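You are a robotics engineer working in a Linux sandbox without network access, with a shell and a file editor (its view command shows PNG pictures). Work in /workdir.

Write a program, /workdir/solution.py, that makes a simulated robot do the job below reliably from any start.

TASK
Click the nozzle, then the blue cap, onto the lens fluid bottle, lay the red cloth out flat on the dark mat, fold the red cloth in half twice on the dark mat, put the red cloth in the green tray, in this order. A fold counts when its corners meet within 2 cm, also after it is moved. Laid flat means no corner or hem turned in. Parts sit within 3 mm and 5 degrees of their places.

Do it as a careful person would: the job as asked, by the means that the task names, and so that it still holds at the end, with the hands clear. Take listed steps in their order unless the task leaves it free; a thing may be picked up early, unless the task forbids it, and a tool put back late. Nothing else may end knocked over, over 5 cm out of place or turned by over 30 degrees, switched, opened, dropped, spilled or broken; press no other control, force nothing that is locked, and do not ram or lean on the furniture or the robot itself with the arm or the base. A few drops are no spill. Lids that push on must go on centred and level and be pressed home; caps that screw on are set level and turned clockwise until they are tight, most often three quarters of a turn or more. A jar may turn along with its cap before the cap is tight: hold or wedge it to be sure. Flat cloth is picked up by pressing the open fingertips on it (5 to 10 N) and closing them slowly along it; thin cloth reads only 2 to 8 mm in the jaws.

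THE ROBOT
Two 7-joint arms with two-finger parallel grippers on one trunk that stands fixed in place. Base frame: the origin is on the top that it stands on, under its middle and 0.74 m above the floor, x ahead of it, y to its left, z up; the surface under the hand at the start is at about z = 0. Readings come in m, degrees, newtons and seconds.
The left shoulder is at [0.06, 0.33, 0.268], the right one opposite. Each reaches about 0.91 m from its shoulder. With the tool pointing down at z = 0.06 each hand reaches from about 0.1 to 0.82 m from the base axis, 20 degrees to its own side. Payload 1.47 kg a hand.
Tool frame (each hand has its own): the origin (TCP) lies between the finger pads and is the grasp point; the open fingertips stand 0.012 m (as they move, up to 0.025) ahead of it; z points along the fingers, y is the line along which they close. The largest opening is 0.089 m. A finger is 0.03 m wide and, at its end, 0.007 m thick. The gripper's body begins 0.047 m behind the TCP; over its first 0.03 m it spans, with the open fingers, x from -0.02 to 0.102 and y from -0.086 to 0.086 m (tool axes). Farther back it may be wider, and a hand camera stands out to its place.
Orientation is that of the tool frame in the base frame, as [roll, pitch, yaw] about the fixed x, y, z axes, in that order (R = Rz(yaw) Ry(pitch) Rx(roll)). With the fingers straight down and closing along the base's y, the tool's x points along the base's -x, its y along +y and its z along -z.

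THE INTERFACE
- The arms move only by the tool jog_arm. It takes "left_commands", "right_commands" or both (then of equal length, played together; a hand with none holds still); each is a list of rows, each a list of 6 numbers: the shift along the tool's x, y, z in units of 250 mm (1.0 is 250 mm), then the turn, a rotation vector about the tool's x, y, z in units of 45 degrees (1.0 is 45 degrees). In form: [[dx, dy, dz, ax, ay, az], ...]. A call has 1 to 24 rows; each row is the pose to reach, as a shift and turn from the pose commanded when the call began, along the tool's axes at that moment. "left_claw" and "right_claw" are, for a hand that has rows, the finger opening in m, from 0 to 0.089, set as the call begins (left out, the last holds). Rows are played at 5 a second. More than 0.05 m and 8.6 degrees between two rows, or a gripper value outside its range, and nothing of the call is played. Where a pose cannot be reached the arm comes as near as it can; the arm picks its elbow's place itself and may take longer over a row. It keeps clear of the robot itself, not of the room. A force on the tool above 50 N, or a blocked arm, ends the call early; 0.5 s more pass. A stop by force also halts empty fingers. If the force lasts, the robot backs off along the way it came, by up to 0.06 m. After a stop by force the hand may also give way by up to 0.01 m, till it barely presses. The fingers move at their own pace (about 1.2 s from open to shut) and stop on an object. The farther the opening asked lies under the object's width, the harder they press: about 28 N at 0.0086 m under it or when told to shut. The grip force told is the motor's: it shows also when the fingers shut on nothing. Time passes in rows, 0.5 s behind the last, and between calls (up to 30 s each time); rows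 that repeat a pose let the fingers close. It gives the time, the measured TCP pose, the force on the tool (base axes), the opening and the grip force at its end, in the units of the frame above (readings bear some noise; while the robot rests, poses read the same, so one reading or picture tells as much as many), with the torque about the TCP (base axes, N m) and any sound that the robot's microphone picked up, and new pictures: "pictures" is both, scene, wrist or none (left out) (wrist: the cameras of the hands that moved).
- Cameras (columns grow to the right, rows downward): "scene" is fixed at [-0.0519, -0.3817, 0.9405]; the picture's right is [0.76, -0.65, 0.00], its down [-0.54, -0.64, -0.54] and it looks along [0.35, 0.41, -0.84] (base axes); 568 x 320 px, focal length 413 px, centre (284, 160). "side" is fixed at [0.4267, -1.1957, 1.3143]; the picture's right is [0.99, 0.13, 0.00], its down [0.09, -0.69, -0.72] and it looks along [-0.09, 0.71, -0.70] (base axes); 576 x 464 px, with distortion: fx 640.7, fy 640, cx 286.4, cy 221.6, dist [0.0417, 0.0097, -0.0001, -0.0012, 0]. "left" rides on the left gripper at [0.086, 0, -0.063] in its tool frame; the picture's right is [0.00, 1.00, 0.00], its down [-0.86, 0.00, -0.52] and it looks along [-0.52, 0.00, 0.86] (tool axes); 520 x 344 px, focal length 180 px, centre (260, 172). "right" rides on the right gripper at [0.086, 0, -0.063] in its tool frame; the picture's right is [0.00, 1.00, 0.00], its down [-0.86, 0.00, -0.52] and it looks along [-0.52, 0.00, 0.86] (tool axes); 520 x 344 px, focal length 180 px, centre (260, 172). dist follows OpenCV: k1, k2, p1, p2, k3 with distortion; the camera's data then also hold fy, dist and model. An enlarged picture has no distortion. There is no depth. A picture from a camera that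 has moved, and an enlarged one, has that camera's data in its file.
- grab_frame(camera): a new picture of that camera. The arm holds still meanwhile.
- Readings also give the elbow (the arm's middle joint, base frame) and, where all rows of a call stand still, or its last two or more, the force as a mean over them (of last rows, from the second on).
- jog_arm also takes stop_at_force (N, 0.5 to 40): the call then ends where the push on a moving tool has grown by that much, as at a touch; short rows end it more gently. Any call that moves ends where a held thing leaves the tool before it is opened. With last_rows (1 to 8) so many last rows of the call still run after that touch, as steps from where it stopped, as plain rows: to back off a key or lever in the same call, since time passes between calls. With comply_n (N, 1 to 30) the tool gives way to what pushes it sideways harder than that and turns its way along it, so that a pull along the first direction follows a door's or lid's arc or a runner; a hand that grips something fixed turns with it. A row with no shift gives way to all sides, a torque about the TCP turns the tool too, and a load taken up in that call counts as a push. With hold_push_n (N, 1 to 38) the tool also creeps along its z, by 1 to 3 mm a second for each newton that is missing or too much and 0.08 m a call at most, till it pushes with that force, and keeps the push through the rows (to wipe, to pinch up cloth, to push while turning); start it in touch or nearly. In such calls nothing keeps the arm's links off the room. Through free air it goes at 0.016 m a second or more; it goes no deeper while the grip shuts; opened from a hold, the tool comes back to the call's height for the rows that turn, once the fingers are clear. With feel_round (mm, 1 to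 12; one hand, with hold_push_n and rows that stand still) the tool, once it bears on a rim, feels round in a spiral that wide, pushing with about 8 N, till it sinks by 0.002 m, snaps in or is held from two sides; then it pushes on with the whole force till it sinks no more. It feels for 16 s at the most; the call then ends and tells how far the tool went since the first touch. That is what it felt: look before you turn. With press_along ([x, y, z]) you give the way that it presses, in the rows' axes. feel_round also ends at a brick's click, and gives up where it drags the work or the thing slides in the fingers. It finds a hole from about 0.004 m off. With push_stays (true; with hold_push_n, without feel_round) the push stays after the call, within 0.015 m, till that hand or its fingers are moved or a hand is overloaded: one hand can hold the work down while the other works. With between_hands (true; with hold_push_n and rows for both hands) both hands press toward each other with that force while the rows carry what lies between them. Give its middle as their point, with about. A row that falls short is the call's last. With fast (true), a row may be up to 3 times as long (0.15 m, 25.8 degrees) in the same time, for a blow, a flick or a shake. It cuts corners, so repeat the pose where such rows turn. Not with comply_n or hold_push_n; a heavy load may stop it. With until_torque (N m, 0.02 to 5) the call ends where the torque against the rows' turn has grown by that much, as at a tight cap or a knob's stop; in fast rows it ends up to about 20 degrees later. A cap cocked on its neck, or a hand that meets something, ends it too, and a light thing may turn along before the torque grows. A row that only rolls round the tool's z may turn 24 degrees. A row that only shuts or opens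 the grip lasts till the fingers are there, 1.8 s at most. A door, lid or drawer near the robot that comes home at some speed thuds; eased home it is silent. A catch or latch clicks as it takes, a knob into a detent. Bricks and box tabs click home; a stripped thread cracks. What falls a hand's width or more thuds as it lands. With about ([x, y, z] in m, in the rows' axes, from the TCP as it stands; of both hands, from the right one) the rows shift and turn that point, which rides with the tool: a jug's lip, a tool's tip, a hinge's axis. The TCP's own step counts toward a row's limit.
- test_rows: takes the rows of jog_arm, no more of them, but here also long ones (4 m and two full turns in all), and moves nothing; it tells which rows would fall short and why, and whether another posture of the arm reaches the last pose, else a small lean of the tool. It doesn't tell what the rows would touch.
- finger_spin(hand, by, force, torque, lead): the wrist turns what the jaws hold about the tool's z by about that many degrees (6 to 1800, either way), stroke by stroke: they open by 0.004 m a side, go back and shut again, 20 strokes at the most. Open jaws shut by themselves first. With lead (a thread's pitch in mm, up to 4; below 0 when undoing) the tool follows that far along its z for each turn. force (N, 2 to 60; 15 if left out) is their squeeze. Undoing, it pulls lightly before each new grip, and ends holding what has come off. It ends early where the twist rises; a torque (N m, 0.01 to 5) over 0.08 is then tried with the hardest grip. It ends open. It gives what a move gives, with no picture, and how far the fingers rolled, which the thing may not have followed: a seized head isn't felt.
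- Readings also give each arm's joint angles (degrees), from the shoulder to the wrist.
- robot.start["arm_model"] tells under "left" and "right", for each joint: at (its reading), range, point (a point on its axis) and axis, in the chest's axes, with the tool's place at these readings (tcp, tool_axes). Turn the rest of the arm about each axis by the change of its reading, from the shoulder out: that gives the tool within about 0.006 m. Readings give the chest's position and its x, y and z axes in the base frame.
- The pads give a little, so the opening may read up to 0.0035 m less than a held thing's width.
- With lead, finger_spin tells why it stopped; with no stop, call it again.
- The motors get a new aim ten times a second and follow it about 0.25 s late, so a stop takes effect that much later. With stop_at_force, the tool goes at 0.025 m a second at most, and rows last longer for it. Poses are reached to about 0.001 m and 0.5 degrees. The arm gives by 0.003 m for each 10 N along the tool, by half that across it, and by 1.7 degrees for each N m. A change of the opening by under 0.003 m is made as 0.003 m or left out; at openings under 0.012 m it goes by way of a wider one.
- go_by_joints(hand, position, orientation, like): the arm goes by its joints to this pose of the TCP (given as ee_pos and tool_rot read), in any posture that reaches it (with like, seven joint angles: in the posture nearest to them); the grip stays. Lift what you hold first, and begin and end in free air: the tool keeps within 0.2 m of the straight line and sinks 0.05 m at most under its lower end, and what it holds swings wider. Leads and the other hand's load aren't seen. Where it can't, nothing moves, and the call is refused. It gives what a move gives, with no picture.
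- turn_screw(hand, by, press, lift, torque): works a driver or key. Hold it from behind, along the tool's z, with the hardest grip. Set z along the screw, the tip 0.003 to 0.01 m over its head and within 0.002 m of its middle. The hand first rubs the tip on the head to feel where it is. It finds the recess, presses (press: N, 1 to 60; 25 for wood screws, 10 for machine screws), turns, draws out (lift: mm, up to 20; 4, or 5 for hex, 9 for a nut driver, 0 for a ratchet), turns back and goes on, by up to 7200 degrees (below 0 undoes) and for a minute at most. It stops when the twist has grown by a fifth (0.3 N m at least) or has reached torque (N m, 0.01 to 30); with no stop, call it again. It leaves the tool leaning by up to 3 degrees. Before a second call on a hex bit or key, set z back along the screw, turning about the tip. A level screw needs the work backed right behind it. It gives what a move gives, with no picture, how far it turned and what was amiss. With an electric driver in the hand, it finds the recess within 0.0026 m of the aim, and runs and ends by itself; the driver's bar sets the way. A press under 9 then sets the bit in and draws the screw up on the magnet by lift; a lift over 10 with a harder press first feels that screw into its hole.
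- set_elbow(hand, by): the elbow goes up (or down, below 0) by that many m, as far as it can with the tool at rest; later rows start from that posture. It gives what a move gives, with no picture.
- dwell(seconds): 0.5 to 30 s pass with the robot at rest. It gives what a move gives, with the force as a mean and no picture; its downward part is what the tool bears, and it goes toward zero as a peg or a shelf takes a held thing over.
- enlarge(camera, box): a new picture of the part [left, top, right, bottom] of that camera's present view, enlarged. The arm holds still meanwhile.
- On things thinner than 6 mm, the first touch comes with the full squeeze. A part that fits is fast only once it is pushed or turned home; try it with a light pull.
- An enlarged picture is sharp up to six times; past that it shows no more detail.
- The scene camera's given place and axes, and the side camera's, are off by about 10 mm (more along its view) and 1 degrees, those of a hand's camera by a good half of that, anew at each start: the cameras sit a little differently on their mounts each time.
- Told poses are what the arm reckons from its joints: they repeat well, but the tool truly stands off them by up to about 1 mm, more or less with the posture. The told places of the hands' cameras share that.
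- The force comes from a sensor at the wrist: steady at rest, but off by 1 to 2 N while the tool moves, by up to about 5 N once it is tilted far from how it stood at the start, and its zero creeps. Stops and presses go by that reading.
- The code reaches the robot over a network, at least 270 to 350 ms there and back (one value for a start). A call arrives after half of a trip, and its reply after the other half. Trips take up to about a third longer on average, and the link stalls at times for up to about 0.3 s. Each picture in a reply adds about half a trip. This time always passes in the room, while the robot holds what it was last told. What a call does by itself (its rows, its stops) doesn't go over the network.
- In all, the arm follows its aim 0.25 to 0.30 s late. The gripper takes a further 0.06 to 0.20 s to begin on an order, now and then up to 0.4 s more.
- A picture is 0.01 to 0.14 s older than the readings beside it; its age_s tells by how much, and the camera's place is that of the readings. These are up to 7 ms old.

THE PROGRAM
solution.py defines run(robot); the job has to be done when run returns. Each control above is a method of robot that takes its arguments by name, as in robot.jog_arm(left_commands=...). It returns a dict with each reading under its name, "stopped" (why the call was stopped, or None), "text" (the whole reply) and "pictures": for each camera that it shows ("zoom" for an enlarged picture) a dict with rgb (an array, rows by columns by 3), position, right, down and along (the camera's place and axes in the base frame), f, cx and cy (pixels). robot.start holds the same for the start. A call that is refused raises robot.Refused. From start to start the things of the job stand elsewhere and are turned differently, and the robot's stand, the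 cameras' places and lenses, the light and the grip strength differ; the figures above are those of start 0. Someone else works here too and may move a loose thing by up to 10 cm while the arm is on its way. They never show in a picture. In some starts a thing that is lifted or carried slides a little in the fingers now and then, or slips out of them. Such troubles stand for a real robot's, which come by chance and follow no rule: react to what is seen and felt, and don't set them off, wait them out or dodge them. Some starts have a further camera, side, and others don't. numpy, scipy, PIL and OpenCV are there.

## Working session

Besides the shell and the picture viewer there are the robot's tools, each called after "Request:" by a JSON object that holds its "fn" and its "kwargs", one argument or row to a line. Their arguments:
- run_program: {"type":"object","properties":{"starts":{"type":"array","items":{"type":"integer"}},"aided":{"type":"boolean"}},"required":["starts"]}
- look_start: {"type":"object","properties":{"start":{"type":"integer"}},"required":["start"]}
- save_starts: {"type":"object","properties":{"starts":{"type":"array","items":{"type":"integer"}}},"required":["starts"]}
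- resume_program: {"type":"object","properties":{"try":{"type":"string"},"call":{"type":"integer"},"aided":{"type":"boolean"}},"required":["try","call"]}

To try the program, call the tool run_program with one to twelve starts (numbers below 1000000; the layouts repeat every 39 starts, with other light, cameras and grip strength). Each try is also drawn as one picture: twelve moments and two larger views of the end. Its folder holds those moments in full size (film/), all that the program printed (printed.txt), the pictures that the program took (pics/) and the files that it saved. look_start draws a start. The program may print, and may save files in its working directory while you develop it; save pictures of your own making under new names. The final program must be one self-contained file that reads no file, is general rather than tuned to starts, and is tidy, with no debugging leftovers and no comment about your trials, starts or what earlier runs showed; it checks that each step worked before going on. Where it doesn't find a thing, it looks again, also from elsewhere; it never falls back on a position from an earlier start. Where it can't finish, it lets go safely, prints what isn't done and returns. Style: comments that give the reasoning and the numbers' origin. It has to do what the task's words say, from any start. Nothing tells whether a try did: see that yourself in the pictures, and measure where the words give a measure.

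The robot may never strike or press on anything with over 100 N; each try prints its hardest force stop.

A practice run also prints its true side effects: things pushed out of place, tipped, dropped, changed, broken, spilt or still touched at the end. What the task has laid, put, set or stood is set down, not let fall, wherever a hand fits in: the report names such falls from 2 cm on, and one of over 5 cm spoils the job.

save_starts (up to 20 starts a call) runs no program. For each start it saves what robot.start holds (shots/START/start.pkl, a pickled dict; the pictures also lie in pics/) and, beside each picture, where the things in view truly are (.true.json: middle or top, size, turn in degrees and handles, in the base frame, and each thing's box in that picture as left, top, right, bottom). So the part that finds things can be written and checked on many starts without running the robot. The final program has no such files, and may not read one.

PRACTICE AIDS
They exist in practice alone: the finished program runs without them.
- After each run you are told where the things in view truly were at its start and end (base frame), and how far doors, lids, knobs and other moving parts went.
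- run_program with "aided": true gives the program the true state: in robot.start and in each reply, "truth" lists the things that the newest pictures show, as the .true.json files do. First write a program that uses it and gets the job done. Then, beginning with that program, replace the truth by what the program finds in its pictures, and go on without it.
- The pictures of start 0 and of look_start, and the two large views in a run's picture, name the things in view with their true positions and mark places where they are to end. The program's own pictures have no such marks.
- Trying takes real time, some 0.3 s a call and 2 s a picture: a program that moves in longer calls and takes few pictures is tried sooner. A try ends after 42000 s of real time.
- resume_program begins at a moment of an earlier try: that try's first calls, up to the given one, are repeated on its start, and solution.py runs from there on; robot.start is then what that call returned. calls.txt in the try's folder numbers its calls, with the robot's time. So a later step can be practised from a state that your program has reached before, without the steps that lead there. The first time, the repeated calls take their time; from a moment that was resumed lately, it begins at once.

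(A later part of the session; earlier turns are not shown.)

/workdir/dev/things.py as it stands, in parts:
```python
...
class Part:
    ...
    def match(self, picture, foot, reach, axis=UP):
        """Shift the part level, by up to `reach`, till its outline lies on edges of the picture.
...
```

```bash
cd /workdir; cat tools/lag.py tools/pinches.py; grep -h -E "^(OFF before 2|TRIAL|OFF drawn|OFF tent 2)" runs/047_start*/log.txt | head -60; cat dev/r19.py
```

```text
import sys,glob,re,ast
for f in sorted(glob.glob('/workdir/runs/%s*/log.txt'%sys.argv[1])):
    L=open(f).read().split('\n'); w=None; row=None
    for l in L:
        m=re.search(r'\| r n\d+ \[[^]]*\] F\[[^]]*\] w([\d.]+) g([-\d.]+)',l)
        if m: w=(float(m[1]),float(m[2]))
        if l.startswith('PICK kind'): kind=l.split()[-1]
        m=re.match(r'OFF (\w+) 2 e (\[.*?\]) u (\[.*?\])(?: z (\[.*?\]) top \S+ spread (\d+))?',l)
        if m:
            e,u=ast.literal_eval(m[2]),ast.literal_eval(m[3])
            if m[1]=='before': b=(e,u)
            if m[1]=='hung': z=ast.literal_eval(m[4]); row='%s w%.4f g%2.0f before u%s hung dz(f,b) %d %d e%s'%(f[14:25],*w,[x-b[1][0] for x in b[1]],z[1]-z[0],z[2]-z[3],[x-e[0] for x in e])
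            if m[1]=='released' and row: print(row,'rel e',[x-e[0] for x in e],'u',[x-u[0] for x in u],'sp',m[5]); row=None
import sys,glob,re,ast
rows=[]
for f in sorted(glob.glob(f'/workdir/runs/{sys.argv[1]}*/log.txt')):
    L=open(f).read().split('\n'); s=f.split('start')[1].split('/')[0]
    def st(l,h):
        m=re.search(r'\| %s n\d+ \[(.*?)\] F\[(.*?)\] w(\S+) g(\S+)'%h[0],l)
        return m and ([float(x) for x in m[1].split(',')],[float(x) for x in m[2].split(',')],float(m[3]),float(m[4]))
    for i,l in enumerate(L):
        if l.startswith('PINCH'):
            for h,w,g in ast.literal_eval(l[6:]):
                t=[st(x,h) for x in L[i-8:i] if 'stop_at_force' in x and st(x,h)]; c=[st(x,h) for x in L[i-4:i] if 'hold_push' in x and st(x,h)]
                sh=st(L[i-2],h)
                if t and c and sh: rows.append((w<0.001,s,h[0],t[-1][0][2],t[-1][1][2],c[-1][0][2],c[-1][1][2],c[-1][2],c[-1][3],sh[2],sh[3],w,g))
import numpy as np
for r in rows:
    if r[0]: print(*r[1:])
ok=np.array([r[3:] for r in rows if not r[0]]); print('ok pct'); print(np.percentile(ok,[5,25,50,75,95],axis=0).round(4))
OFF before 2 e [59, 62, -231, -235] u [-75, -71, -80, -79]
OFF drawn 2 e [42, 47, -216, -222] u [-78, -74, -81, -81] z [1, 1, 1, 1] top 0.02 spread 268
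TRIAL sim off [0.0029, 0.0035]
OFF before 2 e [230, 231, -53, -58] u [-69, -69, -72, -71]
OFF drawn 2 e [217, 218, -41, -44] u [-70, -69, -74, -75] z [1, 1, 2, 1] top 0.021 spread 262
TRIAL sim off [0.0026, 0.0019]
OFF before 2 e [97, 98, -174, -178] u [-70, -68, -75, -75]
OFF drawn 2 e [84, 84, -172, -177] u [-72, -70, -79, -77] z [1, 1, 1, 1] top 0.019 spread 261
TRIAL sim light [0.0026, 0.0019]
OFF before 2 e [190, 188, -94, -98] u [-64, -62, -75, -73]
OFF drawn 2 e [177, 175, -82, -88] u [-69, -68, -75, -75] z [1, 2, 1, 1] top 0.019 spread 265
TRIAL sim off [0.0032, 0.0026]
OFF before 2 e [137, 135, -129, -134] u [-75, -73, -74, -74]
OFF drawn 2 e [122, 121, -120, -141] u [-85, -83, -71, -57] z [1, 2, 1, 1] top 0.019 spread 265
TRIAL sim light [0.0029, 0.0019]
OFF before 2 e [143, 136, -110, -140] u [-70, -70, -84, -69]
OFF drawn 2 e [129, 125, -97, -131] u [-82, -80, -87, -71] z [1, 2, 1, 1] top 0.021 spread 260
TRIAL sim off [0.0032, 0.0026]
OFF tent 2 e [114, 111, -58, -112] u [-68, -67, -84, -63] z [1, 2, 1, 1] top 0.077 spread 226
OFF before 2 e [146, 145, -147, -151] u [-76, -74, -74, -72]
OFF drawn 2 e [132, 131, -130, -134] u [-68, -65, -70, -70] z [1, 2, 3, 1] top 0.036 spread 266
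TRIAL seq light [0.0024, 0.0019]
OFF before 2 e [137, 137, -141, -142] u [-85, -81, -79, -78]
OFF drawn 2 e [122, 124, -128, -131] u [-84, -78, -75, -74] z [1, 1, 2, 1] top 0.037 spread 254
TRIAL seq light [0.0048, 0.0019]
OFF before 2 e [134, 137, -140, -143] u [-86, -79, -77, -76]
OFF drawn 2 e [122, 127, -127, -130] u [-81, -71, -75, -74] z [1, 1, 2, 1] top 0.037 spread 257
TRIAL seq light [0.0024, 0.0019]
OFF before 2 e [56, 53, -236, -239] u [-76, -72, -73, -71]
OFF drawn 2 e [39, 37, -222, -225] u [-77, -74, -83, -79] z [1, 10, 8, 1] top 0.019 spread 264
TRIAL sim off [0.0029, 0.0019]
OFF before 2 e [220, 222, -54, -58] u [-70, -70, -76, -72]
OFF drawn 2 e [215, 216, -42, -45] u [-69, -70, -76, -74] z [1, 12, 6, 3] top 0.017 spread 261
TRIAL sim light [0.004, 0.0048]
OFF before 2 e [93, 94, -182, -184] u [-72, -72, -76, -74]
OFF drawn 2 e [85, 80, -172, -173] u [-76, -77, -77, -76] z [1, 12, 6, 2] top 0.019 spread 258
TRIAL sim off [0.0032, 0.0019]
OFF before 2 e [179, 177, -98, -99] u [-69, -70, -73, -71]
OFF drawn 2 e [170, 168, -88, -90] u [-63, -64, -72, -69] z [1, 12, 6, 1] top 0.036 spread 260
TRIAL seq light [0.0024, 0.0019]
OFF before 2 e [135, 135, -138, -143] u [-67, -68, -70, -67]
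OFF drawn 2 e [127, 125, -130, -133] u [-71, -71, -74, -72] z [1, 12, 6, 1] top 0.02 spread 260
TRIAL sim off [0.0032, 0.0036]
OFF tent 2 e [101, 99, -97, -100] u [-75, -75, -80, -78] z [1, 11, 6, 1] top 0.076 spread 202
OFF before 2 e [57, 60, -235, -234] u [-72, -70, -70, -67]
OFF drawn 2 e [41, 43, -220, -219] u [-77, -75, -62, -59] z [1, 1, 2, 1] top 0.032 spread 264
TRIAL seq off [0.0036, 0.0036]
OFF before 2 e [142, 145, -143, -142] u [-73, -71, -68, -65]
OFF drawn 2 e [131, 132, -130, -130] u [-64, -62, -67, -65] z [1, 3, 2, 1] top 0.033 spread 262
TRIAL seq off [0.004, 0.0048]
OFF tent 2 e [102, 103, -101, -103] u [-74, -72, -73, -72] z [1, 3, 3, 1] top 0.074 spread 206
OFF before 2 e [57, 59, -232, -235] u [-67, -71, -77, -74]
OFF drawn 2 e [47, 46, -214, -219] u [-74, -77, -83, -82] z [1, 1, 14, 3] top 0.016 spread 266
TRIAL sim off [0.0025, 0.0022]
OFF before 2 e [223, 221, -52, -55] u [-73, -74, -73, -72]
OFF drawn 2 e [222, 220, -38, -41] u [-68, -69, -75, -72] z [1, 2, 8, 5] top 0.02 spread 263
TRIAL sim off [0.004, 0.004]
OFF before 2 e [97, 96, -183, -182] u [-70, -71, -73, -73]
OFF drawn 2 e [86, 86, -175, -173] u [-76, -77, -73, -73] z [1, 1, 7, 4] top 0.02 spread 261
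TRIAL sim light [0.0032, 0.0022]
def lanes(fo,sh,front):
    s=fo.closed_side(sh,front); f=lambda side,sh_:round(1000*np.ptp(sh.span(*sh.lane(side%4,sh_))))
    LOG('LANES along',[f(s,x) for x in (.04,.25,.5,.75,.96)],'across(from open)',[f(s+1,x) for x in (.94,.75,.5,.25,.08)],'area %.3f'%(sh.area/SIDE**2))
def cycle(b,fl,fo,out):
    n0=COUNT[0]; sh=fl.lay_flat(); LOG('STAGE flat',COUNT[0]-n0); out.append('flat%d'%(COUNT[0]-n0))
    closed=fo.fold_once(sh)
    if closed is None: LOG('STAGE fold1 none'); out.append('none1'); return
    order1=list(ORDER)
    for share in TRIALS:
        if b.reading['time']>TRIAL_UNTIL: break
        sh=fo.view(tag='trial'); room,poses=fo.strip_grips(sh,closed,share)
        if room<0: continue
        ORDER[:]=order1; sort_corners(fo,sh,poses)
        fo.pinch_strip(poses); out.append('%s/%s:%d'%(V.now['order'],V.now['end'],1e4*b.opening('right'))); fo.ridges(1,1)
    for k in range(3):
        ORDER[:]=order1
        sh=fo.view(tag='strip'); LOG('STAGE fold1'); front=None; lanes(fo,sh,closed)
        if not (0.115<sh.sides.min() and np.sort(sh.sides)[1]<0.17 and np.sort(sh.sides)[2]>0.26): out.append('badstrip'); return
        front=fo.fold_again(sh,closed)
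        if front is not None: break
        LOG('STAGE fold2 none'); out.append('none2')
    if front is None: return
    def look(tag,code):
        sh=fo.view(tag=tag); LOG('STAGE',tag,'spread %.0f'%(1000*spread_of(sh.C))); out.append(code+'%.0f'%(1000*spread_of(sh.C))); lanes(fo,sh,front); return sh
    for k in range(2):
        sh=look('packet','P')
        if sh.sides.max()>0.2: return
        way=fo.to_tray(sh,front)
        if way is not None: break
        out.append('nocarry')
    else: return
    front=way; sh=look('tray','T')
def run(robot):
    out=[]
    try:
        b=setup(robot,ASSEMBLE); fl=Flattener(b); fo=Folder(b); LOG('PLACE',fl.place)
        try: cycle(b,fl,fo,out)
        except Setback as e: LOG('SETBACK',e); out.append('setback')
    except (Failed,robot.Refused) as e: LOG('EXC',repr(e)[:300]); out.append('EXC')
    except Exception: LOG('EXC',traceback.format_exc()); out.append('BUG')
    pickle.dump(DATA,open('data.pkl','wb')); print(*out)
ROUNDS=17; ASSEMBLE=False; TRIALS=(.2,.8,.35,.65); TRIAL_UNTIL=620
```

```bash
cd /workdir; ls -d runs/047*; ls runs/047_start*/p_* | head -30; grep -c TRIAL runs/047_start*/log.txt; cat tools/sheet.py
```

```text
runs/047_start11
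runs/047_start12
runs/047_start14
runs/047_start19
runs/047_start21
runs/047_start22
runs/047_start23
runs/047_start25
runs/047_start26
runs/047_start28
runs/047_start3
runs/047_start7
runs/047_start11/p_001_drawn.jpg
runs/047_start11/p_002_eased.jpg
runs/047_start11/p_003_shut.jpg
runs/047_start11/p_004_drawn.jpg
runs/047_start11/p_005_eased.jpg
runs/047_start11/p_006_shut.jpg
runs/047_start11/p_007_drawn.jpg
runs/047_start11/p_008_eased.jpg
runs/047_start11/p_009_shut.jpg
runs/047_start11/p_010_drawn.jpg
runs/047_start11/p_011_eased.jpg
runs/047_start11/p_012_shut.jpg
runs/047_start11/p_013_drawn.jpg
runs/047_start11/p_014_eased.jpg
runs/047_start11/p_015_shut.jpg
runs/047_start11/p_016_drawn.jpg
runs/047_start11/p_017_eased.jpg
runs/047_start11/p_018_shut.jpg
runs/047_start11/p_019_tent.jpg
runs/047_start14/p_001_drawn.jpg
runs/047_start14/p_002_eased.jpg
runs/047_start14/p_003_shut.jpg
runs/047_start14/p_004_drawn.jpg
runs/047_start14/p_005_eased.jpg
runs/047_start14/p_006_shut.jpg
runs/047_start14/p_007_drawn.jpg
runs/047_start14/p_008_eased.jpg
runs/047_start14/p_009_shut.jpg
runs/047_start19/p_001_drawn.jpg
runs/047_start19/p_002_eased.jpg
runs/047_start11/log.txt:6
runs/047_start12/log.txt:0
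runs/047_start14/log.txt:3
runs/047_start19/log.txt:5
runs/047_start21/log.txt:2
runs/047_start22/log.txt:0
runs/047_start23/log.txt:5
runs/047_start25/log.txt:5
runs/047_start26/log.txt:5
runs/047_start28/log.txt:0
runs/047_start3/log.txt:5
runs/047_start7/log.txt:4
import sys,cv2,numpy as np,glob,os
def sheet(files,out,cols=3,w=520):
    ims=[]
    for f in files:
        im=cv2.imread(f) if isinstance(f,str) else f
        im=cv2.resize(im,(w,int(w*im.shape[0]/im.shape[1])),interpolation=cv2.INTER_AREA)
        if isinstance(f,str): cv2.putText(im,os.path.basename(f)[:-4],(4,14),0,0.45,(0,255,255),1)
        ims.append(im)
    rows=[]
    for i in range(0,len(ims),cols):
        r=ims[i:i+cols]; h=max(x.shape[0] for x in r)
        r=[np.pad(x,((0,h-x.shape[0]),(0,0),(0,0))) for x in r]
        while len(r)<cols: r.append(np.zeros_like(r[0]))
        rows.append(np.hstack(r))
    cv2.imwrite(out,np.vstack(rows))
if __name__=='__main__':
    cols=int(sys.argv[1]); w=int(sys.argv[2])
    sheet(sys.argv[3:],'/workdir/views/s.png',cols,w)
```

```bash
cd /workdir; grep TRIAL runs/047_start11/log.txt runs/047_start23/log.txt; python3 tools/sheet.py 6 300 runs/047_start11/p_0{01,02,03,04,05,06,07,08,09,10,11,12}_*.jpg runs/047_start23/p_0{01,02,03,04,05,06,07,08,09,10,11,12}_*.jpg
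```

```text
runs/047_start11/log.txt:TRIAL sim off [0.0029, 0.0035]
runs/047_start11/log.txt:TRIAL sim off [0.0026, 0.0019]
runs/047_start11/log.txt:TRIAL sim light [0.0026, 0.0019]
runs/047_start11/log.txt:TRIAL sim off [0.0032, 0.0026]
runs/047_start11/log.txt:TRIAL sim light [0.0029, 0.0019]
runs/047_start11/log.txt:TRIAL sim off [0.0032, 0.0026]
runs/047_start23/log.txt:TRIAL sim off [0.0025, 0.0022]
runs/047_start23/log.txt:TRIAL sim off [0.004, 0.004]
runs/047_start23/log.txt:TRIAL sim light [0.0032, 0.0022]
runs/047_start23/log.txt:TRIAL seq off [0.0025, 0.0022]
runs/047_start23/log.txt:TRIAL sim off [0.0032, 0.0029]
```

View /workdir/views/s.png

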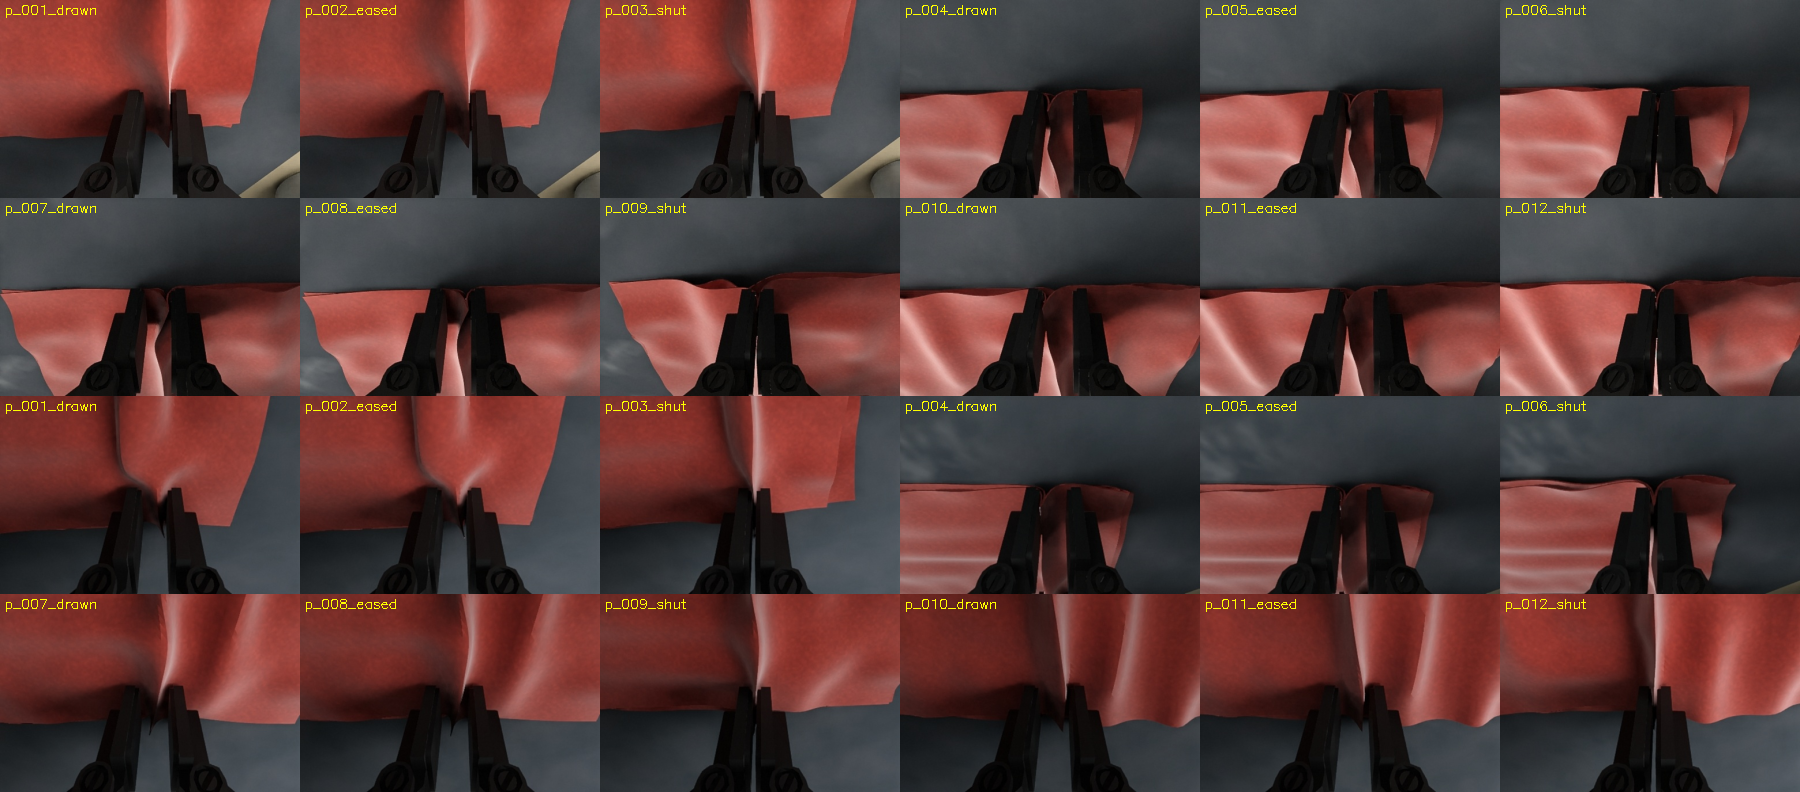

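```bash
cd /workdir; for r in 044 045 047 048; do python3 tools/lag.py $r; done
```

```text
044_start10 w0.0030 g 9 before u[0, 4, 6, -1] hung dz(f,b) 23 -15 e[0, 24, 2, 1] rel e [0, 35, -2, 11] u [0, 19, 6, -8] sp 39
044_start13 w0.0032 g28 before u[0, 2, -1, -4] hung dz(f,b) 11 2 e[0, 67, 1, 4] rel e [0, 44, 1, -1] u [0, 18, 5, 13] sp 47
044_start15 w0.0041 g 9 before u[0, -8, -5, -1] hung dz(f,b) 5 1 e[0, 12, -14, -6] rel e [0, 18, 0, 1] u [0, -7, -3, 0] sp 19
044_start17 w0.0036 g28 before u[0, -3, 3, 3] hung dz(f,b) 0 7 e[0, 11, -18, -4] rel e [0, 8, 0, 1] u [0, -8, -6, -10] sp 11
044_start20 w0.0041 g 4 before u[0, -8, 2, 5] hung dz(f,b) 9 2 e[0, 2, -12, -9] rel e [0, 12, -1, -1] u [0, -8, -3, -1] sp 14
044_start27 w0.0032 g28 before u[0, 6, 5, 1] hung dz(f,b) 3 0 e[0, 5, -62, -56] rel e [0, 9, -7, -1] u [0, 5, 30, 18] sp 31
044_start9/ w0.0032 g 3 before u[0, -3, 8, 9] hung dz(f,b) 2 10 e[0, 34, -25, -8] rel e [0, 14, -1, -6] u [0, -13, 0, -4] sp 22
045_start11 w0.0019 g28 before u[0, 4, -7, -1] hung dz(f,b) 50 45 e[0, 24, -39, -14] rel e [0, 51, 35, 2] u [0, -59, -63, 10] sp 84
045_start12 w0.0021 g28 before u[0, -1, -6, 2] hung dz(f,b) 52 48 e[0, 24, -29, -12] rel e [0, 50, 39, -2] u [0, -64, -60, 12] sp 92
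045_start14 w0.0035 g28 before u[0, 1, 0, 2] hung dz(f,b) -1 7 e[0, 9, -14, -14] rel e [0, 9, 3, -1] u [0, -5, -4, -6] sp 10
045_start18 w0.0019 g24 before u[0, -4, 1, 6] hung dz(f,b) 34 45 e[0, -24, -57, -1] rel e [0, 28, 19, -3] u [0, -77, -61, -6] sp 82
045_start19 w0.0019 g28 before u[0, -1, -3, 4] hung dz(f,b) 33 40 e[0, 8, -4, -15] rel e [0, 25, 23, -19] u [0, -79, -72, -16] sp 83
045_start21 w0.0036 g27 before u[0, -4, 2, 1] hung dz(f,b) 3 9 e[0, 14, -16, -12] rel e [0, 14, 5, 2] u [0, -10, -1, -4] sp 17
045_start22 w0.0033 g28 before u[0, -1, -1, 0] hung dz(f,b) 12 4 e[0, 5, -34, -29] rel e [0, 22, 0, -1] u [0, 20, 2, 3] sp 30
045_start3/ w0.0019 g28 before u[0, 1, 2, 4] hung dz(f,b) 3 0 e[0, 40, -24, -11] rel e [0, 14, -5, -2] u [0, -6, 6, 19] sp 30
045_start4/ w0.0021 g28 before u[0, 0, 3, 6] hung dz(f,b) 41 42 e[0, 24, -10, -17] rel e [0, 39, 33, -7] u [0, -49, -54, 23] sp 87
045_start6/ w0.0040 g28 before u[0, 2, 4, 6] hung dz(f,b) 12 2 e[0, 36, -11, 0] rel e [0, 16, 0, 0] u [0, -4, 1, 2] sp 17
045_start7/ w0.0023 g29 before u[0, 2, -2, 0] hung dz(f,b) 1 27 e[0, -1, -60, -45] rel e [0, 9, 9, -3] u [0, 1, -1, -1] sp 14
047_start11 w0.0026 g28 before u[0, 0, -14, 1] hung dz(f,b) 42 94 e[0, -2, -35, -23] rel e [0, 49, 75, 0] u [0, -65, -59, 29] sp 115
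047_start19 w0.0036 g28 before u[0, -1, -3, 0] hung dz(f,b) 4 6 e[0, 9, -26, -20] rel e [0, 10, 2, -3] u [0, -5, -1, 1] sp 15
047_start21 w0.0048 g 8 before u[0, 2, 5, 8] hung dz(f,b) 1 8 e[0, 8, -31, -12] rel e [0, 9, 0, -1] u [0, -1, 2, 0] sp 10
047_start23 w0.0029 g28 before u[0, 0, -3, -3] hung dz(f,b) 12 0 e[0, -4, -17, -17] rel e [0, 19, 14, 16] u [0, -22, -22, -23] sp 28
047_start25 w0.0036 g10 before u[0, 1, 10, 8] hung dz(f,b) 12 12 e[0, 2, -15, -3] rel e [0, 12, 3, -3] u [0, 4, 1, 31] sp 32
047_start26 w0.0048 g 6 before u[0, 3, -4, -1] hung dz(f,b) 7 3 e[0, 19, -9, -8] rel e [0, 15, -2, -3] u [0, -7, 1, 1] sp 20
047_start3/ w0.0023 g10 before u[0, 1, -13, -5] hung dz(f,b) -2 44 e[0, 8, -34, -19] rel e [0, 2, 27, -7] u [0, -2, -17, -7] sp 36
048_start1/ w0.0036 g28 before u[0, -3, -3, 1] hung dz(f,b) 2 7 e[0, 11, -16, -15] rel e [0, 8, 1, -1] u [0, -5, -3, -2] sp 10
048_start10 w0.0027 g28 before u[0, -1, 3, 1] hung dz(f,b) 16 26 e[0, 1, -9, -12] rel e [0, 20, 15, 0] u [0, -16, -13, -3] sp 25
048_start17 w0.0023 g 6 before u[0, -16, -19, -14] hung dz(f,b) 42 50 e[0, -29, -44, -11] rel e [0, 25, 16, -12] u [0, -113, -101, -31] sp 115
048_start18 w0.0031 g28 before u[0, -3, 9, 7] hung dz(f,b) 17 13 e[0, 0, -18, -15] rel e [0, 22, -4, -9] u [0, -7, 16, 11] sp 35
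048_start2/ w0.0032 g 9 before u[0, -4, -2, 0] hung dz(f,b) 12 17 e[0, 12, -14, -13] rel e [0, 19, 12, -4] u [0, -17, -13, 0] sp 29
048_start6/ w0.0032 g10 before u[0, -1, -1, 1] hung dz(f,b) 18 -1 e[0, 6, -28, -24] rel e [0, 26, 10, 10] u [0, -13, -12, -12] sp 30
048_start6/ w0.0040 g 6 before u[0, -58, -55, -53] hung dz(f,b) 17 22 e[0, 1, -14, -21] rel e [0, 21, 38, 15] u [0, -69, -71, -53] sp 82
```

```bash
cd /workdir; sed -n '/def pinch_strip/,/staticmethod/p' dev/fold_v6.py; sed -n '/def pinch_strip/,/staticmethod/p' dev/fold_v5.py; grep -h -E "^(PICK|PINCH|TRIAL)" runs/046_start*/log.txt | grep -A3 -E "PICK (p2|mid|narrow|second|stroke)" | head -60
```

```text
    def pinch_strip(self, poses, across):
        """Pinch both layers of the strip: the left hand at its closed edge, the right at its open one.

        At the open edge the lower layer would stay behind. So the left hand goes first and pulls its
        ridge lightly, which makes both layers rise alike between the right hand's fingers. These
        gather twice, as one stroke leaves the inner ridge too low to be held.
        """
        bench, right = self.bench, {"right": poses["right"]}
        first, second = V.pick("p2", ((0.012, 0.046), (0.012, 0.046), (0.012, 0.040)))
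        self.hover(poses)
        self.set_on(poses, RIDGE)
        bench.stay(right, 3, hold_push_n=9)
        self.raise_ridge({"left": poses["left"]}, 8, 2)
        for stroke, (start, stop) in enumerate(((RIDGE, first), (second, 0.0055))):
            if stroke:
                bench.move({"right": poses["right"].but(z=FINGERTIP + 0.009)}, rest=1)
                bench.stay(right, 2, claw=start)
                offsets(self, "again", -left_of(across)); peek(self, "again")  #DEV
                bench.touch("right", poses["right"])
                bench.stay(right, 3, hold_push_n=9)
            bench.shift(["left"], up=0.025 + stroke * CELL + FINGERTIP - bench.aim["left"].z, speed=0.05, stop_at_force=2.5)
            bench.shift(["left"], across * 0.015, speed=0.01, stop_at_force=2)
            offsets(self, "seeded", -left_of(across)); peek(self, "seeded")  #DEV
            self.draw_in(right, 9, 3, start, stop)
            offsets(self, "drawn", -left_of(across)); peek(self, "drawn")  #DEV
        bench.stay(right, claw=0.0)
        bench.move({"left": poses["left"].but(z=0.045 + CELL), "right": poses["right"].but(z=0.045)}, speed=0.06, rest=1)
        LOG("PINCH", [(h, bench.opening(h), bench.reading[h + "_grasp_force"]) for h in HANDS])  #DEV

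    @staticmethod
    def pinch_strip(self, poses, across):
        """Pinch both layers of the strip: the left hand at its closed edge, the right at its open one.

        At the open edge the lower layer would stay behind. So the left hand goes first and pulls its
        ridge lightly, which makes both layers rise alike between the right hand's fingers.
        """
        bench = self.bench
        push, taut = V.pick("p2", ((9, 0), (9, 1), (16, 0), (16, 1), (16, 1)))
        self.hover(poses)
        self.set_on(poses, RIDGE)
        bench.stay(["right"], 3, hold_push_n=push)
        self.raise_ridge({"left": poses["left"]}, 8, 2)
        bench.shift(["left"], up=0.025, speed=0.05, stop_at_force=2.5)
        bench.shift(["left"], across * 0.015, speed=0.01, stop_at_force=2)
        for opening in np.linspace(RIDGE, 0.0055, 4)[1:]:
            if taut:
                bench.shift(["left"], across * (0.002 if opening > 0.03 else 0.001), rest=1)
            offsets(self, "step", -left_of(across)); peek(self, "step%.0f" % (1000 * opening))  #DEV
            bench.move({"right": poses["right"].but(z=bench.aim["right"].z)}, rest=1, hold_push_n=push, claw=opening)
        bench.stay(["right"], claw=0.0)
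        bench.move({hand: pose.but(z=0.05) for hand, pose in poses.items()}, speed=0.06, rest=1)
        LOG("PINCH", [(h, bench.opening(h), bench.reading[h + "_grasp_force"]) for h in HANDS])  #DEV

    @staticmethod
PICK p2 (0.012, 0.04)
PINCH [('left', 0.0026, 27.8), ('right', 0.0102, 27.8)]
PINCH [('right', 0.0019, 15.7)]
PINCH [('left', 0.0, 22.2), ('right', 0.0021, 27.7)]
--
PICK p2 (0.012, 0.046)
PINCH [('left', 0.0024, 28.3), ('right', 0.0032, 5.3)]
PINCH [('right', 0.0019, 27.8)]
PINCH [('left', 0.0056, 3.3), ('right', 0.0019, 27.8)]
--
PICK p2 (0.012, 0.04)
PINCH [('left', 0.0019, 28.2), ('right', 0.0079, 11.6)]
PINCH [('left', 0.0016, 28.1), ('right', 0.0024, 27.9)]
PINCH [('left', 0.0024, 28.0), ('right', 0.0048, 3.0)]
--
PICK p2 (0.012, 0.046)
PINCH [('left', 0.0024, 26.9), ('right', 0.0036, 27.6)]
PINCH [('right', 0.0028, 28.1)]
PINCH [('left', 0.0035, 2.8), ('right', 0.002, 28.4)]
--
PICK p2 (0.012, 0.046)
PINCH [('left', 0.004, 3.2), ('right', 0.0028, 28.6)]
PINCH [('right', 0.0036, 7.1)]
PINCH [('left', 0.0031, 27.6), ('right', 0.0019, 27.5)]
--
PICK p2 (0.012, 0.046)
PINCH [('left', 0.0017, 28.0), ('right', 0.0031, 9.8)]
PINCH [('right', 0.0019, 15.1)]
PINCH [('left', 0.0026, 27.8), ('right', 0.002, 27.9)]
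--
PICK p2 (0.012, 0.04)
PINCH [('left', 0.0023, 27.8), ('right', 0.0023, 28.1)]
PINCH [('right', 0.0023, 13.1)]
PINCH [('left', 0.0015, 28.1), ('right', 0.0042, 9.3)]
--
PICK p2 (0.012, 0.04)
PINCH [('left', 0.0023, 27.8), ('right', 0.0029, 25.2)]
PINCH [('right', 0.0021, 27.4)]
```

```bash
cd /workdir; cat > tools/phase.py <<'E'
import sys,glob,re,ast
import numpy as np
for run in sys.argv[1:]:
  for f in sorted(glob.glob('/workdir/runs/%s*/log.txt'%run)):
    L=open(f).read().split('\n'); n=0; b=None; var=[]
    for i,l in enumerate(L):
        if l.startswith('STAGE flat'): n=0
        m=re.match(r'OFF before 2 e (\[.*?\]) u (\[.*?\])',l)
        if m: b=(np.array(ast.literal_eval(m[1])),np.array(ast.literal_eval(m[2]))); var=[]; w=None
        if l.startswith('PICK') and b is not None: var.append(l.split(None,2)[2])
        if l.startswith('PINCH [(\'left\'') and b is not None:
            P=ast.literal_eval(l[6:])
            if len(P)==2:
                e,u=b; n+=1
                if n==1: print(f[14:25].ljust(11),'w %.4f'%P[1][1],'L %.4f'%P[0][1],'inner mid %5.1f len %d'%((e[0]+e[3])/2,e[0]-e[3]),'outer mid %5.1f len %d'%((e[1]+e[2])/2,e[1]-e[2]),'delta %4.1f'%((e[0]+e[3]-e[1]-e[2])/2),'prot %4.1f'%((u[1]+u[2]-u[0]-u[3])/2),'u',u,*var)
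                b=None
E
python3 tools/phase.py 044 045 047 | sort -k3,3
```

```text
044_start1/ w 0.0019 L 0.0024 inner mid   2.5 len 295 outer mid  -2.0 len 290 delta  4.5 prot -3.5 u [-70 -75 -75 -73]
044_start10 w 0.0019 L 0.0023 inner mid   1.5 len 291 outer mid  -4.5 len 283 delta  6.0 prot -2.0 u [-72 -68 -77 -69]
045_start11 w 0.0019 L 0.0029 inner mid   2.5 len 287 outer mid   0.0 len 294 delta  2.5 prot -1.0 u [-70 -66 -77 -71] (16, 1)
045_start18 w 0.0019 L 0.0024 inner mid  -0.5 len 291 outer mid   3.5 len 291 delta -4.0 prot -4.5 u [-71 -75 -70 -65] (16, 1)
045_start19 w 0.0019 L 0.0029 inner mid  -3.0 len 296 outer mid   0.5 len 295 delta -3.5 prot -4.0 u [-72 -73 -75 -68] (16, 1)
045_start3/ w 0.0019 L 0.0027 inner mid  -1.0 len 294 outer mid   0.5 len 295 delta -1.5 prot -0.5 u [-75 -74 -73 -71] (9, 1)
047_start14 w 0.0019 L 0.0024 inner mid  -2.5 len 297 outer mid  -1.0 len 292 delta -1.5 prot  0.0 u [-76 -74 -74 -72] seq light
047_start19 w 0.0019 L 0.0029 inner mid -91.5 len 295 outer mid -91.5 len 289 delta  0.0 prot  1.0 u [-76 -72 -73 -71] sim off
044_start13 w 0.0020 L 0.0000 inner mid   4.0 len 288 outer mid   0.5 len 295 delta  3.5 prot -3.0 u [-70 -72 -76 -72]
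044_start15 w 0.0020 L 0.0027 inner mid   4.5 len 289 outer mid  -1.0 len 292 delta  5.5 prot -5.0 u [-70 -75 -76 -71]
045_start12 w 0.0021 L 0.0023 inner mid   3.5 len 289 outer mid   0.0 len 292 delta  3.5 prot -4.5 u [-75 -76 -81 -73] (16, 1)
045_start4/ w 0.0021 L 0.0025 inner mid   3.0 len 296 outer mid  -2.0 len 290 delta  5.0 prot -1.5 u [-72 -72 -69 -66] (16, 1)
047_start7/ w 0.0021 L 0.0031 inner mid -81.5 len 289 outer mid -89.0 len 284 delta  7.5 prot 15.5 u [-73 -75 -56 -89] sim off
047_start23 w 0.0022 L 0.0025 inner mid -89.0 len 292 outer mid -86.5 len 291 delta -2.5 prot -3.5 u [-67 -71 -77 -74] sim off
047_start3/ w 0.0023 L 0.0027 inner mid -92.5 len 289 outer mid -87.5 len 291 delta -5.0 prot  1.0 u [-76 -73 -70 -69] seq off
044_start27 w 0.0024 L 0.0000 inner mid   3.5 len 291 outer mid   2.0 len 290 delta  1.5 prot  2.5 u [-72 -70 -74 -77]
044_start8/ w 0.0024 L 0.0028 inner mid  -1.0 len 294 outer mid   1.5 len 297 delta -2.5 prot -0.5 u [-75 -73 -73 -70]
047_start25 w 0.0024 L 0.0020 inner mid  86.5 len 293 outer mid  87.5 len 289 delta -1.0 prot  1.0 u [-72 -73 -69 -72] sim light
045_start7/ w 0.0029 L 0.0023 inner mid   0.0 len 296 outer mid   4.0 len 290 delta -4.0 prot  0.0 u [-74 -72 -76 -74] (16, 1)
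044_start9/ w 0.0032 L 0.0025 inner mid  -4.5 len 293 outer mid   2.0 len 294 delta -6.5 prot -2.0 u [-77 -80 -69 -68]
045_start22 w 0.0033 L 0.0020 inner mid   2.5 len 289 outer mid  -3.0 len 290 delta  5.5 prot -1.0 u [-76 -77 -77 -76] (9, 0)
047_start11 w 0.0035 L 0.0029 inner mid -88.0 len 294 outer mid -84.5 len 293 delta -3.5 prot  1.5 u [-75 -71 -80 -79] sim off
044_start17 w 0.0036 L 0.0023 inner mid   2.0 len 292 outer mid   2.0 len 292 delta  0.0 prot -1.5 u [-73 -76 -70 -70]
045_start21 w 0.0036 L 0.0028 inner mid   1.0 len 288 outer mid   3.5 len 287 delta -2.5 prot -1.5 u [-70 -74 -68 -69] (16, 0)
047_start21 w 0.0036 L 0.0036 inner mid -88.5 len 291 outer mid -87.5 len 295 delta -1.0 prot -0.5 u [-72 -70 -70 -67] seq off
047_start26 w 0.0036 L 0.0019 inner mid -89.5 len 293 outer mid -86.5 len 293 delta -3.0 prot  5.5 u [-79 -66 -75 -73] sim light
045_start14 w 0.0040 L 0.0024 inner mid  -1.0 len 296 outer mid   2.0 len 296 delta -3.0 prot -0.5 u [-74 -73 -74 -72] (9, 1)
045_start6/ w 0.0040 L 0.0024 inner mid   0.5 len 293 outer mid  -1.0 len 294 delta  1.5 prot  0.0 u [-76 -74 -72 -70] (9, 1)
044_start20 w 0.0041 L 0.0024 inner mid   2.0 len 294 outer mid  -3.0 len 294 delta  5.0 prot -5.5 u [-74 -82 -72 -69]
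```

```bash
cd /workdir; grep -h -E "^OFF (before 2|drawn|again)" runs/046_start*/log.txt | python3 -c "
import sys,re,ast
for l in sys.stdin:
    m=re.match(r'OFF (\w+) 2 e (\[.*?\])',l); e=ast.literal_eval(m[2])
    print(('\n' if m[1]=='before' else '')+m[1],e[0]-e[3],e[1]-e[2],end=' | ')
" | head -20; echo; sed -n '/OFF before 2/,/OFF tent/p' runs/047_start21/log.txt | cut -c1-330 | tail -32
```

```text
before 291 294 | drawn 265 263 | again 271 267 | drawn 257 252 | 
before 289 298 | drawn 258 262 | again 262 266 | drawn 236 232 | 
before 294 291 | drawn 256 250 | again 283 271 | drawn 257 239 | 
before 293 297 | drawn 258 263 | again 273 277 | drawn 233 236 | 
before 292 294 | drawn 257 258 | again 274 276 | drawn 245 246 | 
before 286 291 | drawn 253 257 | again 267 271 | drawn 230 229 | 
before 293 295 | drawn 261 262 | again 279 282 | drawn 252 251 | 
before 294 293 | drawn 259 258 | again 274 273 | drawn 237 234 | 
  #330 go_by_joints t649.2 real1935 {'hand': 'right'} | r n0 [0.3299, -0.2706, 0.2998] F[0.4, -0.2, 0.0] w0.0888 g0.1 J[12, -40, 0, 140, 0, 81, 12] 
  #331 go_by_joints t651.4 real1936 {'hand': 'left'} | l n0 [0.3312, 0.1541, 0.3367] F[0.2, -0.2, 0.3] w0.0888 g0.0 J[35, -42, 2, 139, -6, 70, 29] 
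LOOK 17 strip call 333 t 651.4 area 0.506 open 0.5 top 0.012 sides [148. 292. 145. 286.] miss [0. 5. 6. 0.] d [3, 287, 4, 284, 287, 285] [(3, 93), (None, 89), (None, 86), (1, 99)] box [150. 293.] tray [0.546, -0.159]
STAGE fold1
LANES along [143, 145, 147, 147, 148] across(from open) [289, 292, 289, 287, 287] area 0.506
PACKET cost 34 30 [0.4    0.0872] turn 1 tilt 40
FOLD2 room 0.009 lean [array([-7., -5.]), array([2., 1.])] ridge 35
OFF before 2 e [142, 145, -143, -142] u [-73, -71, -68, -65]
PICK order seq
PICK end off
  #334 go_by_joints t654.8 real1940 {'hand': 'left'} | l n0 [0.4748, 0.2004, 0.1996] F[0.0, -0.2, 0.3] w0.0888 g0.0 J[12, -1, 2, 122, 7, 64, 46] 
  #335 go_by_joints t659.1 real1943 {'hand': 'right'} | r n0 [0.3282, 0.0962, 0.1998] F[0.1, -0.4, -0.3] w0.0888 g0.0 J[41, 7, 18, 114, -3, 57, -155] 
  #336 jog_arm t661.0 real1945 {'left_claw': 0.043, 'right_claw': 0.043} | l n5 [0.4487, 0.1829, 0.0502] F[0.2, -0.3, 0.2] w0.0428 g0.1 J[14, 11, 4, 135, 9, 39, 46] | r n5 [0.3514, 0.1128, 0.0495] F[0.3, 0.1, -0.2] w0.0432 g0.1 J[44, 26, 13, 116, -11, 38, -151] 
  #337 jog_arm t663.2 real1951 {'stop_at_force': 3} | l n9 [0.4499, 0.1829, 0.0271] F[-0.2, -0.5, 1.3] w0.0432 g0.5 J[14, 15, 4, 136, 9, 35, 46] stopped in row 7 (left hand): the force on the tool changed by as much as was asked; the commanded pose now lies on the row's line, as far along as the tool got
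  #338 jog_arm t665.5 real1959 {'stop_at_force': 3} | r n10 [0.3519, 0.1131, 0.0262] F[0.3, -0.1, 0.9] w0.0436 g0.6 J[44, 29, 13, 116, -12, 35, -150] stopped in row 7 (right hand): the force on the tool changed by as much as was asked; the commanded pose now lies on the row's line, as far along as the tool got
  #339 jog_arm t667.0 real1966 {'hold_push_n': 8} | l n3 [0.4512, 0.182, 0.0269] F[-1.2, 1.0, 8.1] w0.0436 g1.2 J[14, 15, 4, 135, 9, 35, 46] | r n3 [0.3525, 0.1143, 0.0257] F[-0.9, -1.2, 8.4] w0.044 g1.4 J[44, 29, 13, 116, -13, 35, -150] 
  #340 jog_arm t668.7 real1975 {'hold_push_n': 8, 'left_claw': 0.0295} | l n2 [0.4505, 0.1836, 0.028] F[-0.6, 0.1, 10.1] w0.0276 g1.4 J[14, 15, 4, 136, 10, 35, 46] 
  #341 jog_arm t670.5 real1987 {'hold_push_n': 8, 'left_claw': 0.016} | l n2 [0.4494, 0.1833, 0.0282] F[-0.1, 0.7, 8.1] w0.0152 g0.7 J[14, 14, 4, 136, 9, 35, 46] 
  #342 jog_arm t671.8 real1996 {} | l n2 [0.4489, 0.1823, 0.0283] F[0.6, 0.5, 4.2] w0.0152 g0.1 J[14, 14, 4, 136, 9, 35, 46] 
  #343 jog_arm t677.6 real2037 {'left_claw': 0.0} | l n1 [0.4482, 0.1818, 0.0279] F[0.2, -0.3, 3.5] w0.0044 g5.2 J[14, 15, 4, 136, 10, 35, 46] 
  #344 jog_arm t679.3 real2047 {'stop_at_force': 2.5} | l n2 [0.4479, 0.1817, 0.0459] F[-0.1, -0.4, 0.0] w0.004 g5.3 J[14, 12, 4, 135, 9, 38, 46] 
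  #345 jog_arm t681.4 real2062 {'stop_at_force': 2} | l n8 [0.4538, 0.1863, 0.0464] F[0.0, -0.2, 0.1] w0.004 g5.2 J[14, 12, 4, 134, 9, 39, 45] stopped in row 6 (left hand): the force on the tool changed by as much as was asked; the commanded pose now lies on the row's line, as far along as the tool got
  #346 jog_arm t683.2 real2076 {'hold_push_n': 8, 'right_claw': 0.0295} | r n2 [0.3535, 0.1163, 0.0269] F[-0.1, 0.2, 8.9] w0.0296 g1.8 J[44, 29, 13, 116, -13, 34, -150] 
  #347 jog_arm t684.5 real2085 {'hold_push_n': 8, 'right_claw': 0.016} | r n2 [0.3521, 0.1134, 0.0273] F[0.5, 0.3, 9.3] w0.016 g1.4 J[44, 28, 13, 116, -12, 34, -150] 
OFF drawn 2 e [131, 132, -130, -130] u [-64, -62, -67, -65] z [1, 3, 2, 1] top 0.033 spread 262
  #351 jog_arm t687.2 real2103 {} | r n2 [0.3515, 0.1126, 0.0271] F[0.6, 0.8, 6.0] w0.0156 g0.4 J[44, 28, 14, 116, -12, 35, -150] 
  #354 jog_arm t694.1 real2146 {'right_claw': 0.0} | r n1 [0.3513, 0.1125, 0.0267] F[0.2, 0.8, 5.8] w0.0048 g7.8 J[43, 28, 14, 116, -12, 35, -150] 
  #355 jog_arm t695.4 real2153 {} | l n2 [0.4499, 0.1822, 0.0397] F[0.3, -0.2, 0.2] w0.004 g5.1 J[14, 13, 4, 136, 9, 37, 47] | r n2 [0.3508, 0.1102, 0.0344] F[0.2, 0.2, -0.3] w0.0048 g7.8 J[43, 27, 14, 116, -12, 36, -150] 
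PINCH [('left', 0.004, 5.1), ('right', 0.0048, 7.8)]
TRIAL seq off [0.004, 0.0048]
  #358 jog_arm t698.2 real2173 {} | l n5 [0.4499, 0.183, 0.0847] F[0.2, -0.4, 0.2] w0.004 g5.0 J[14, 6, 4, 134, 8, 44, 48] | r n5 [0.3523, 0.1136, 0.0849] F[0.3, 0.2, -0.2] w0.0048 g8.1 J[42, 22, 16, 115, -10, 43, -152] 
OFF tent 2 e [102, 103, -101, -103] u [-74, -72, -73, -72] z [1, 3, 3, 1] top 0.074 spread 206
```

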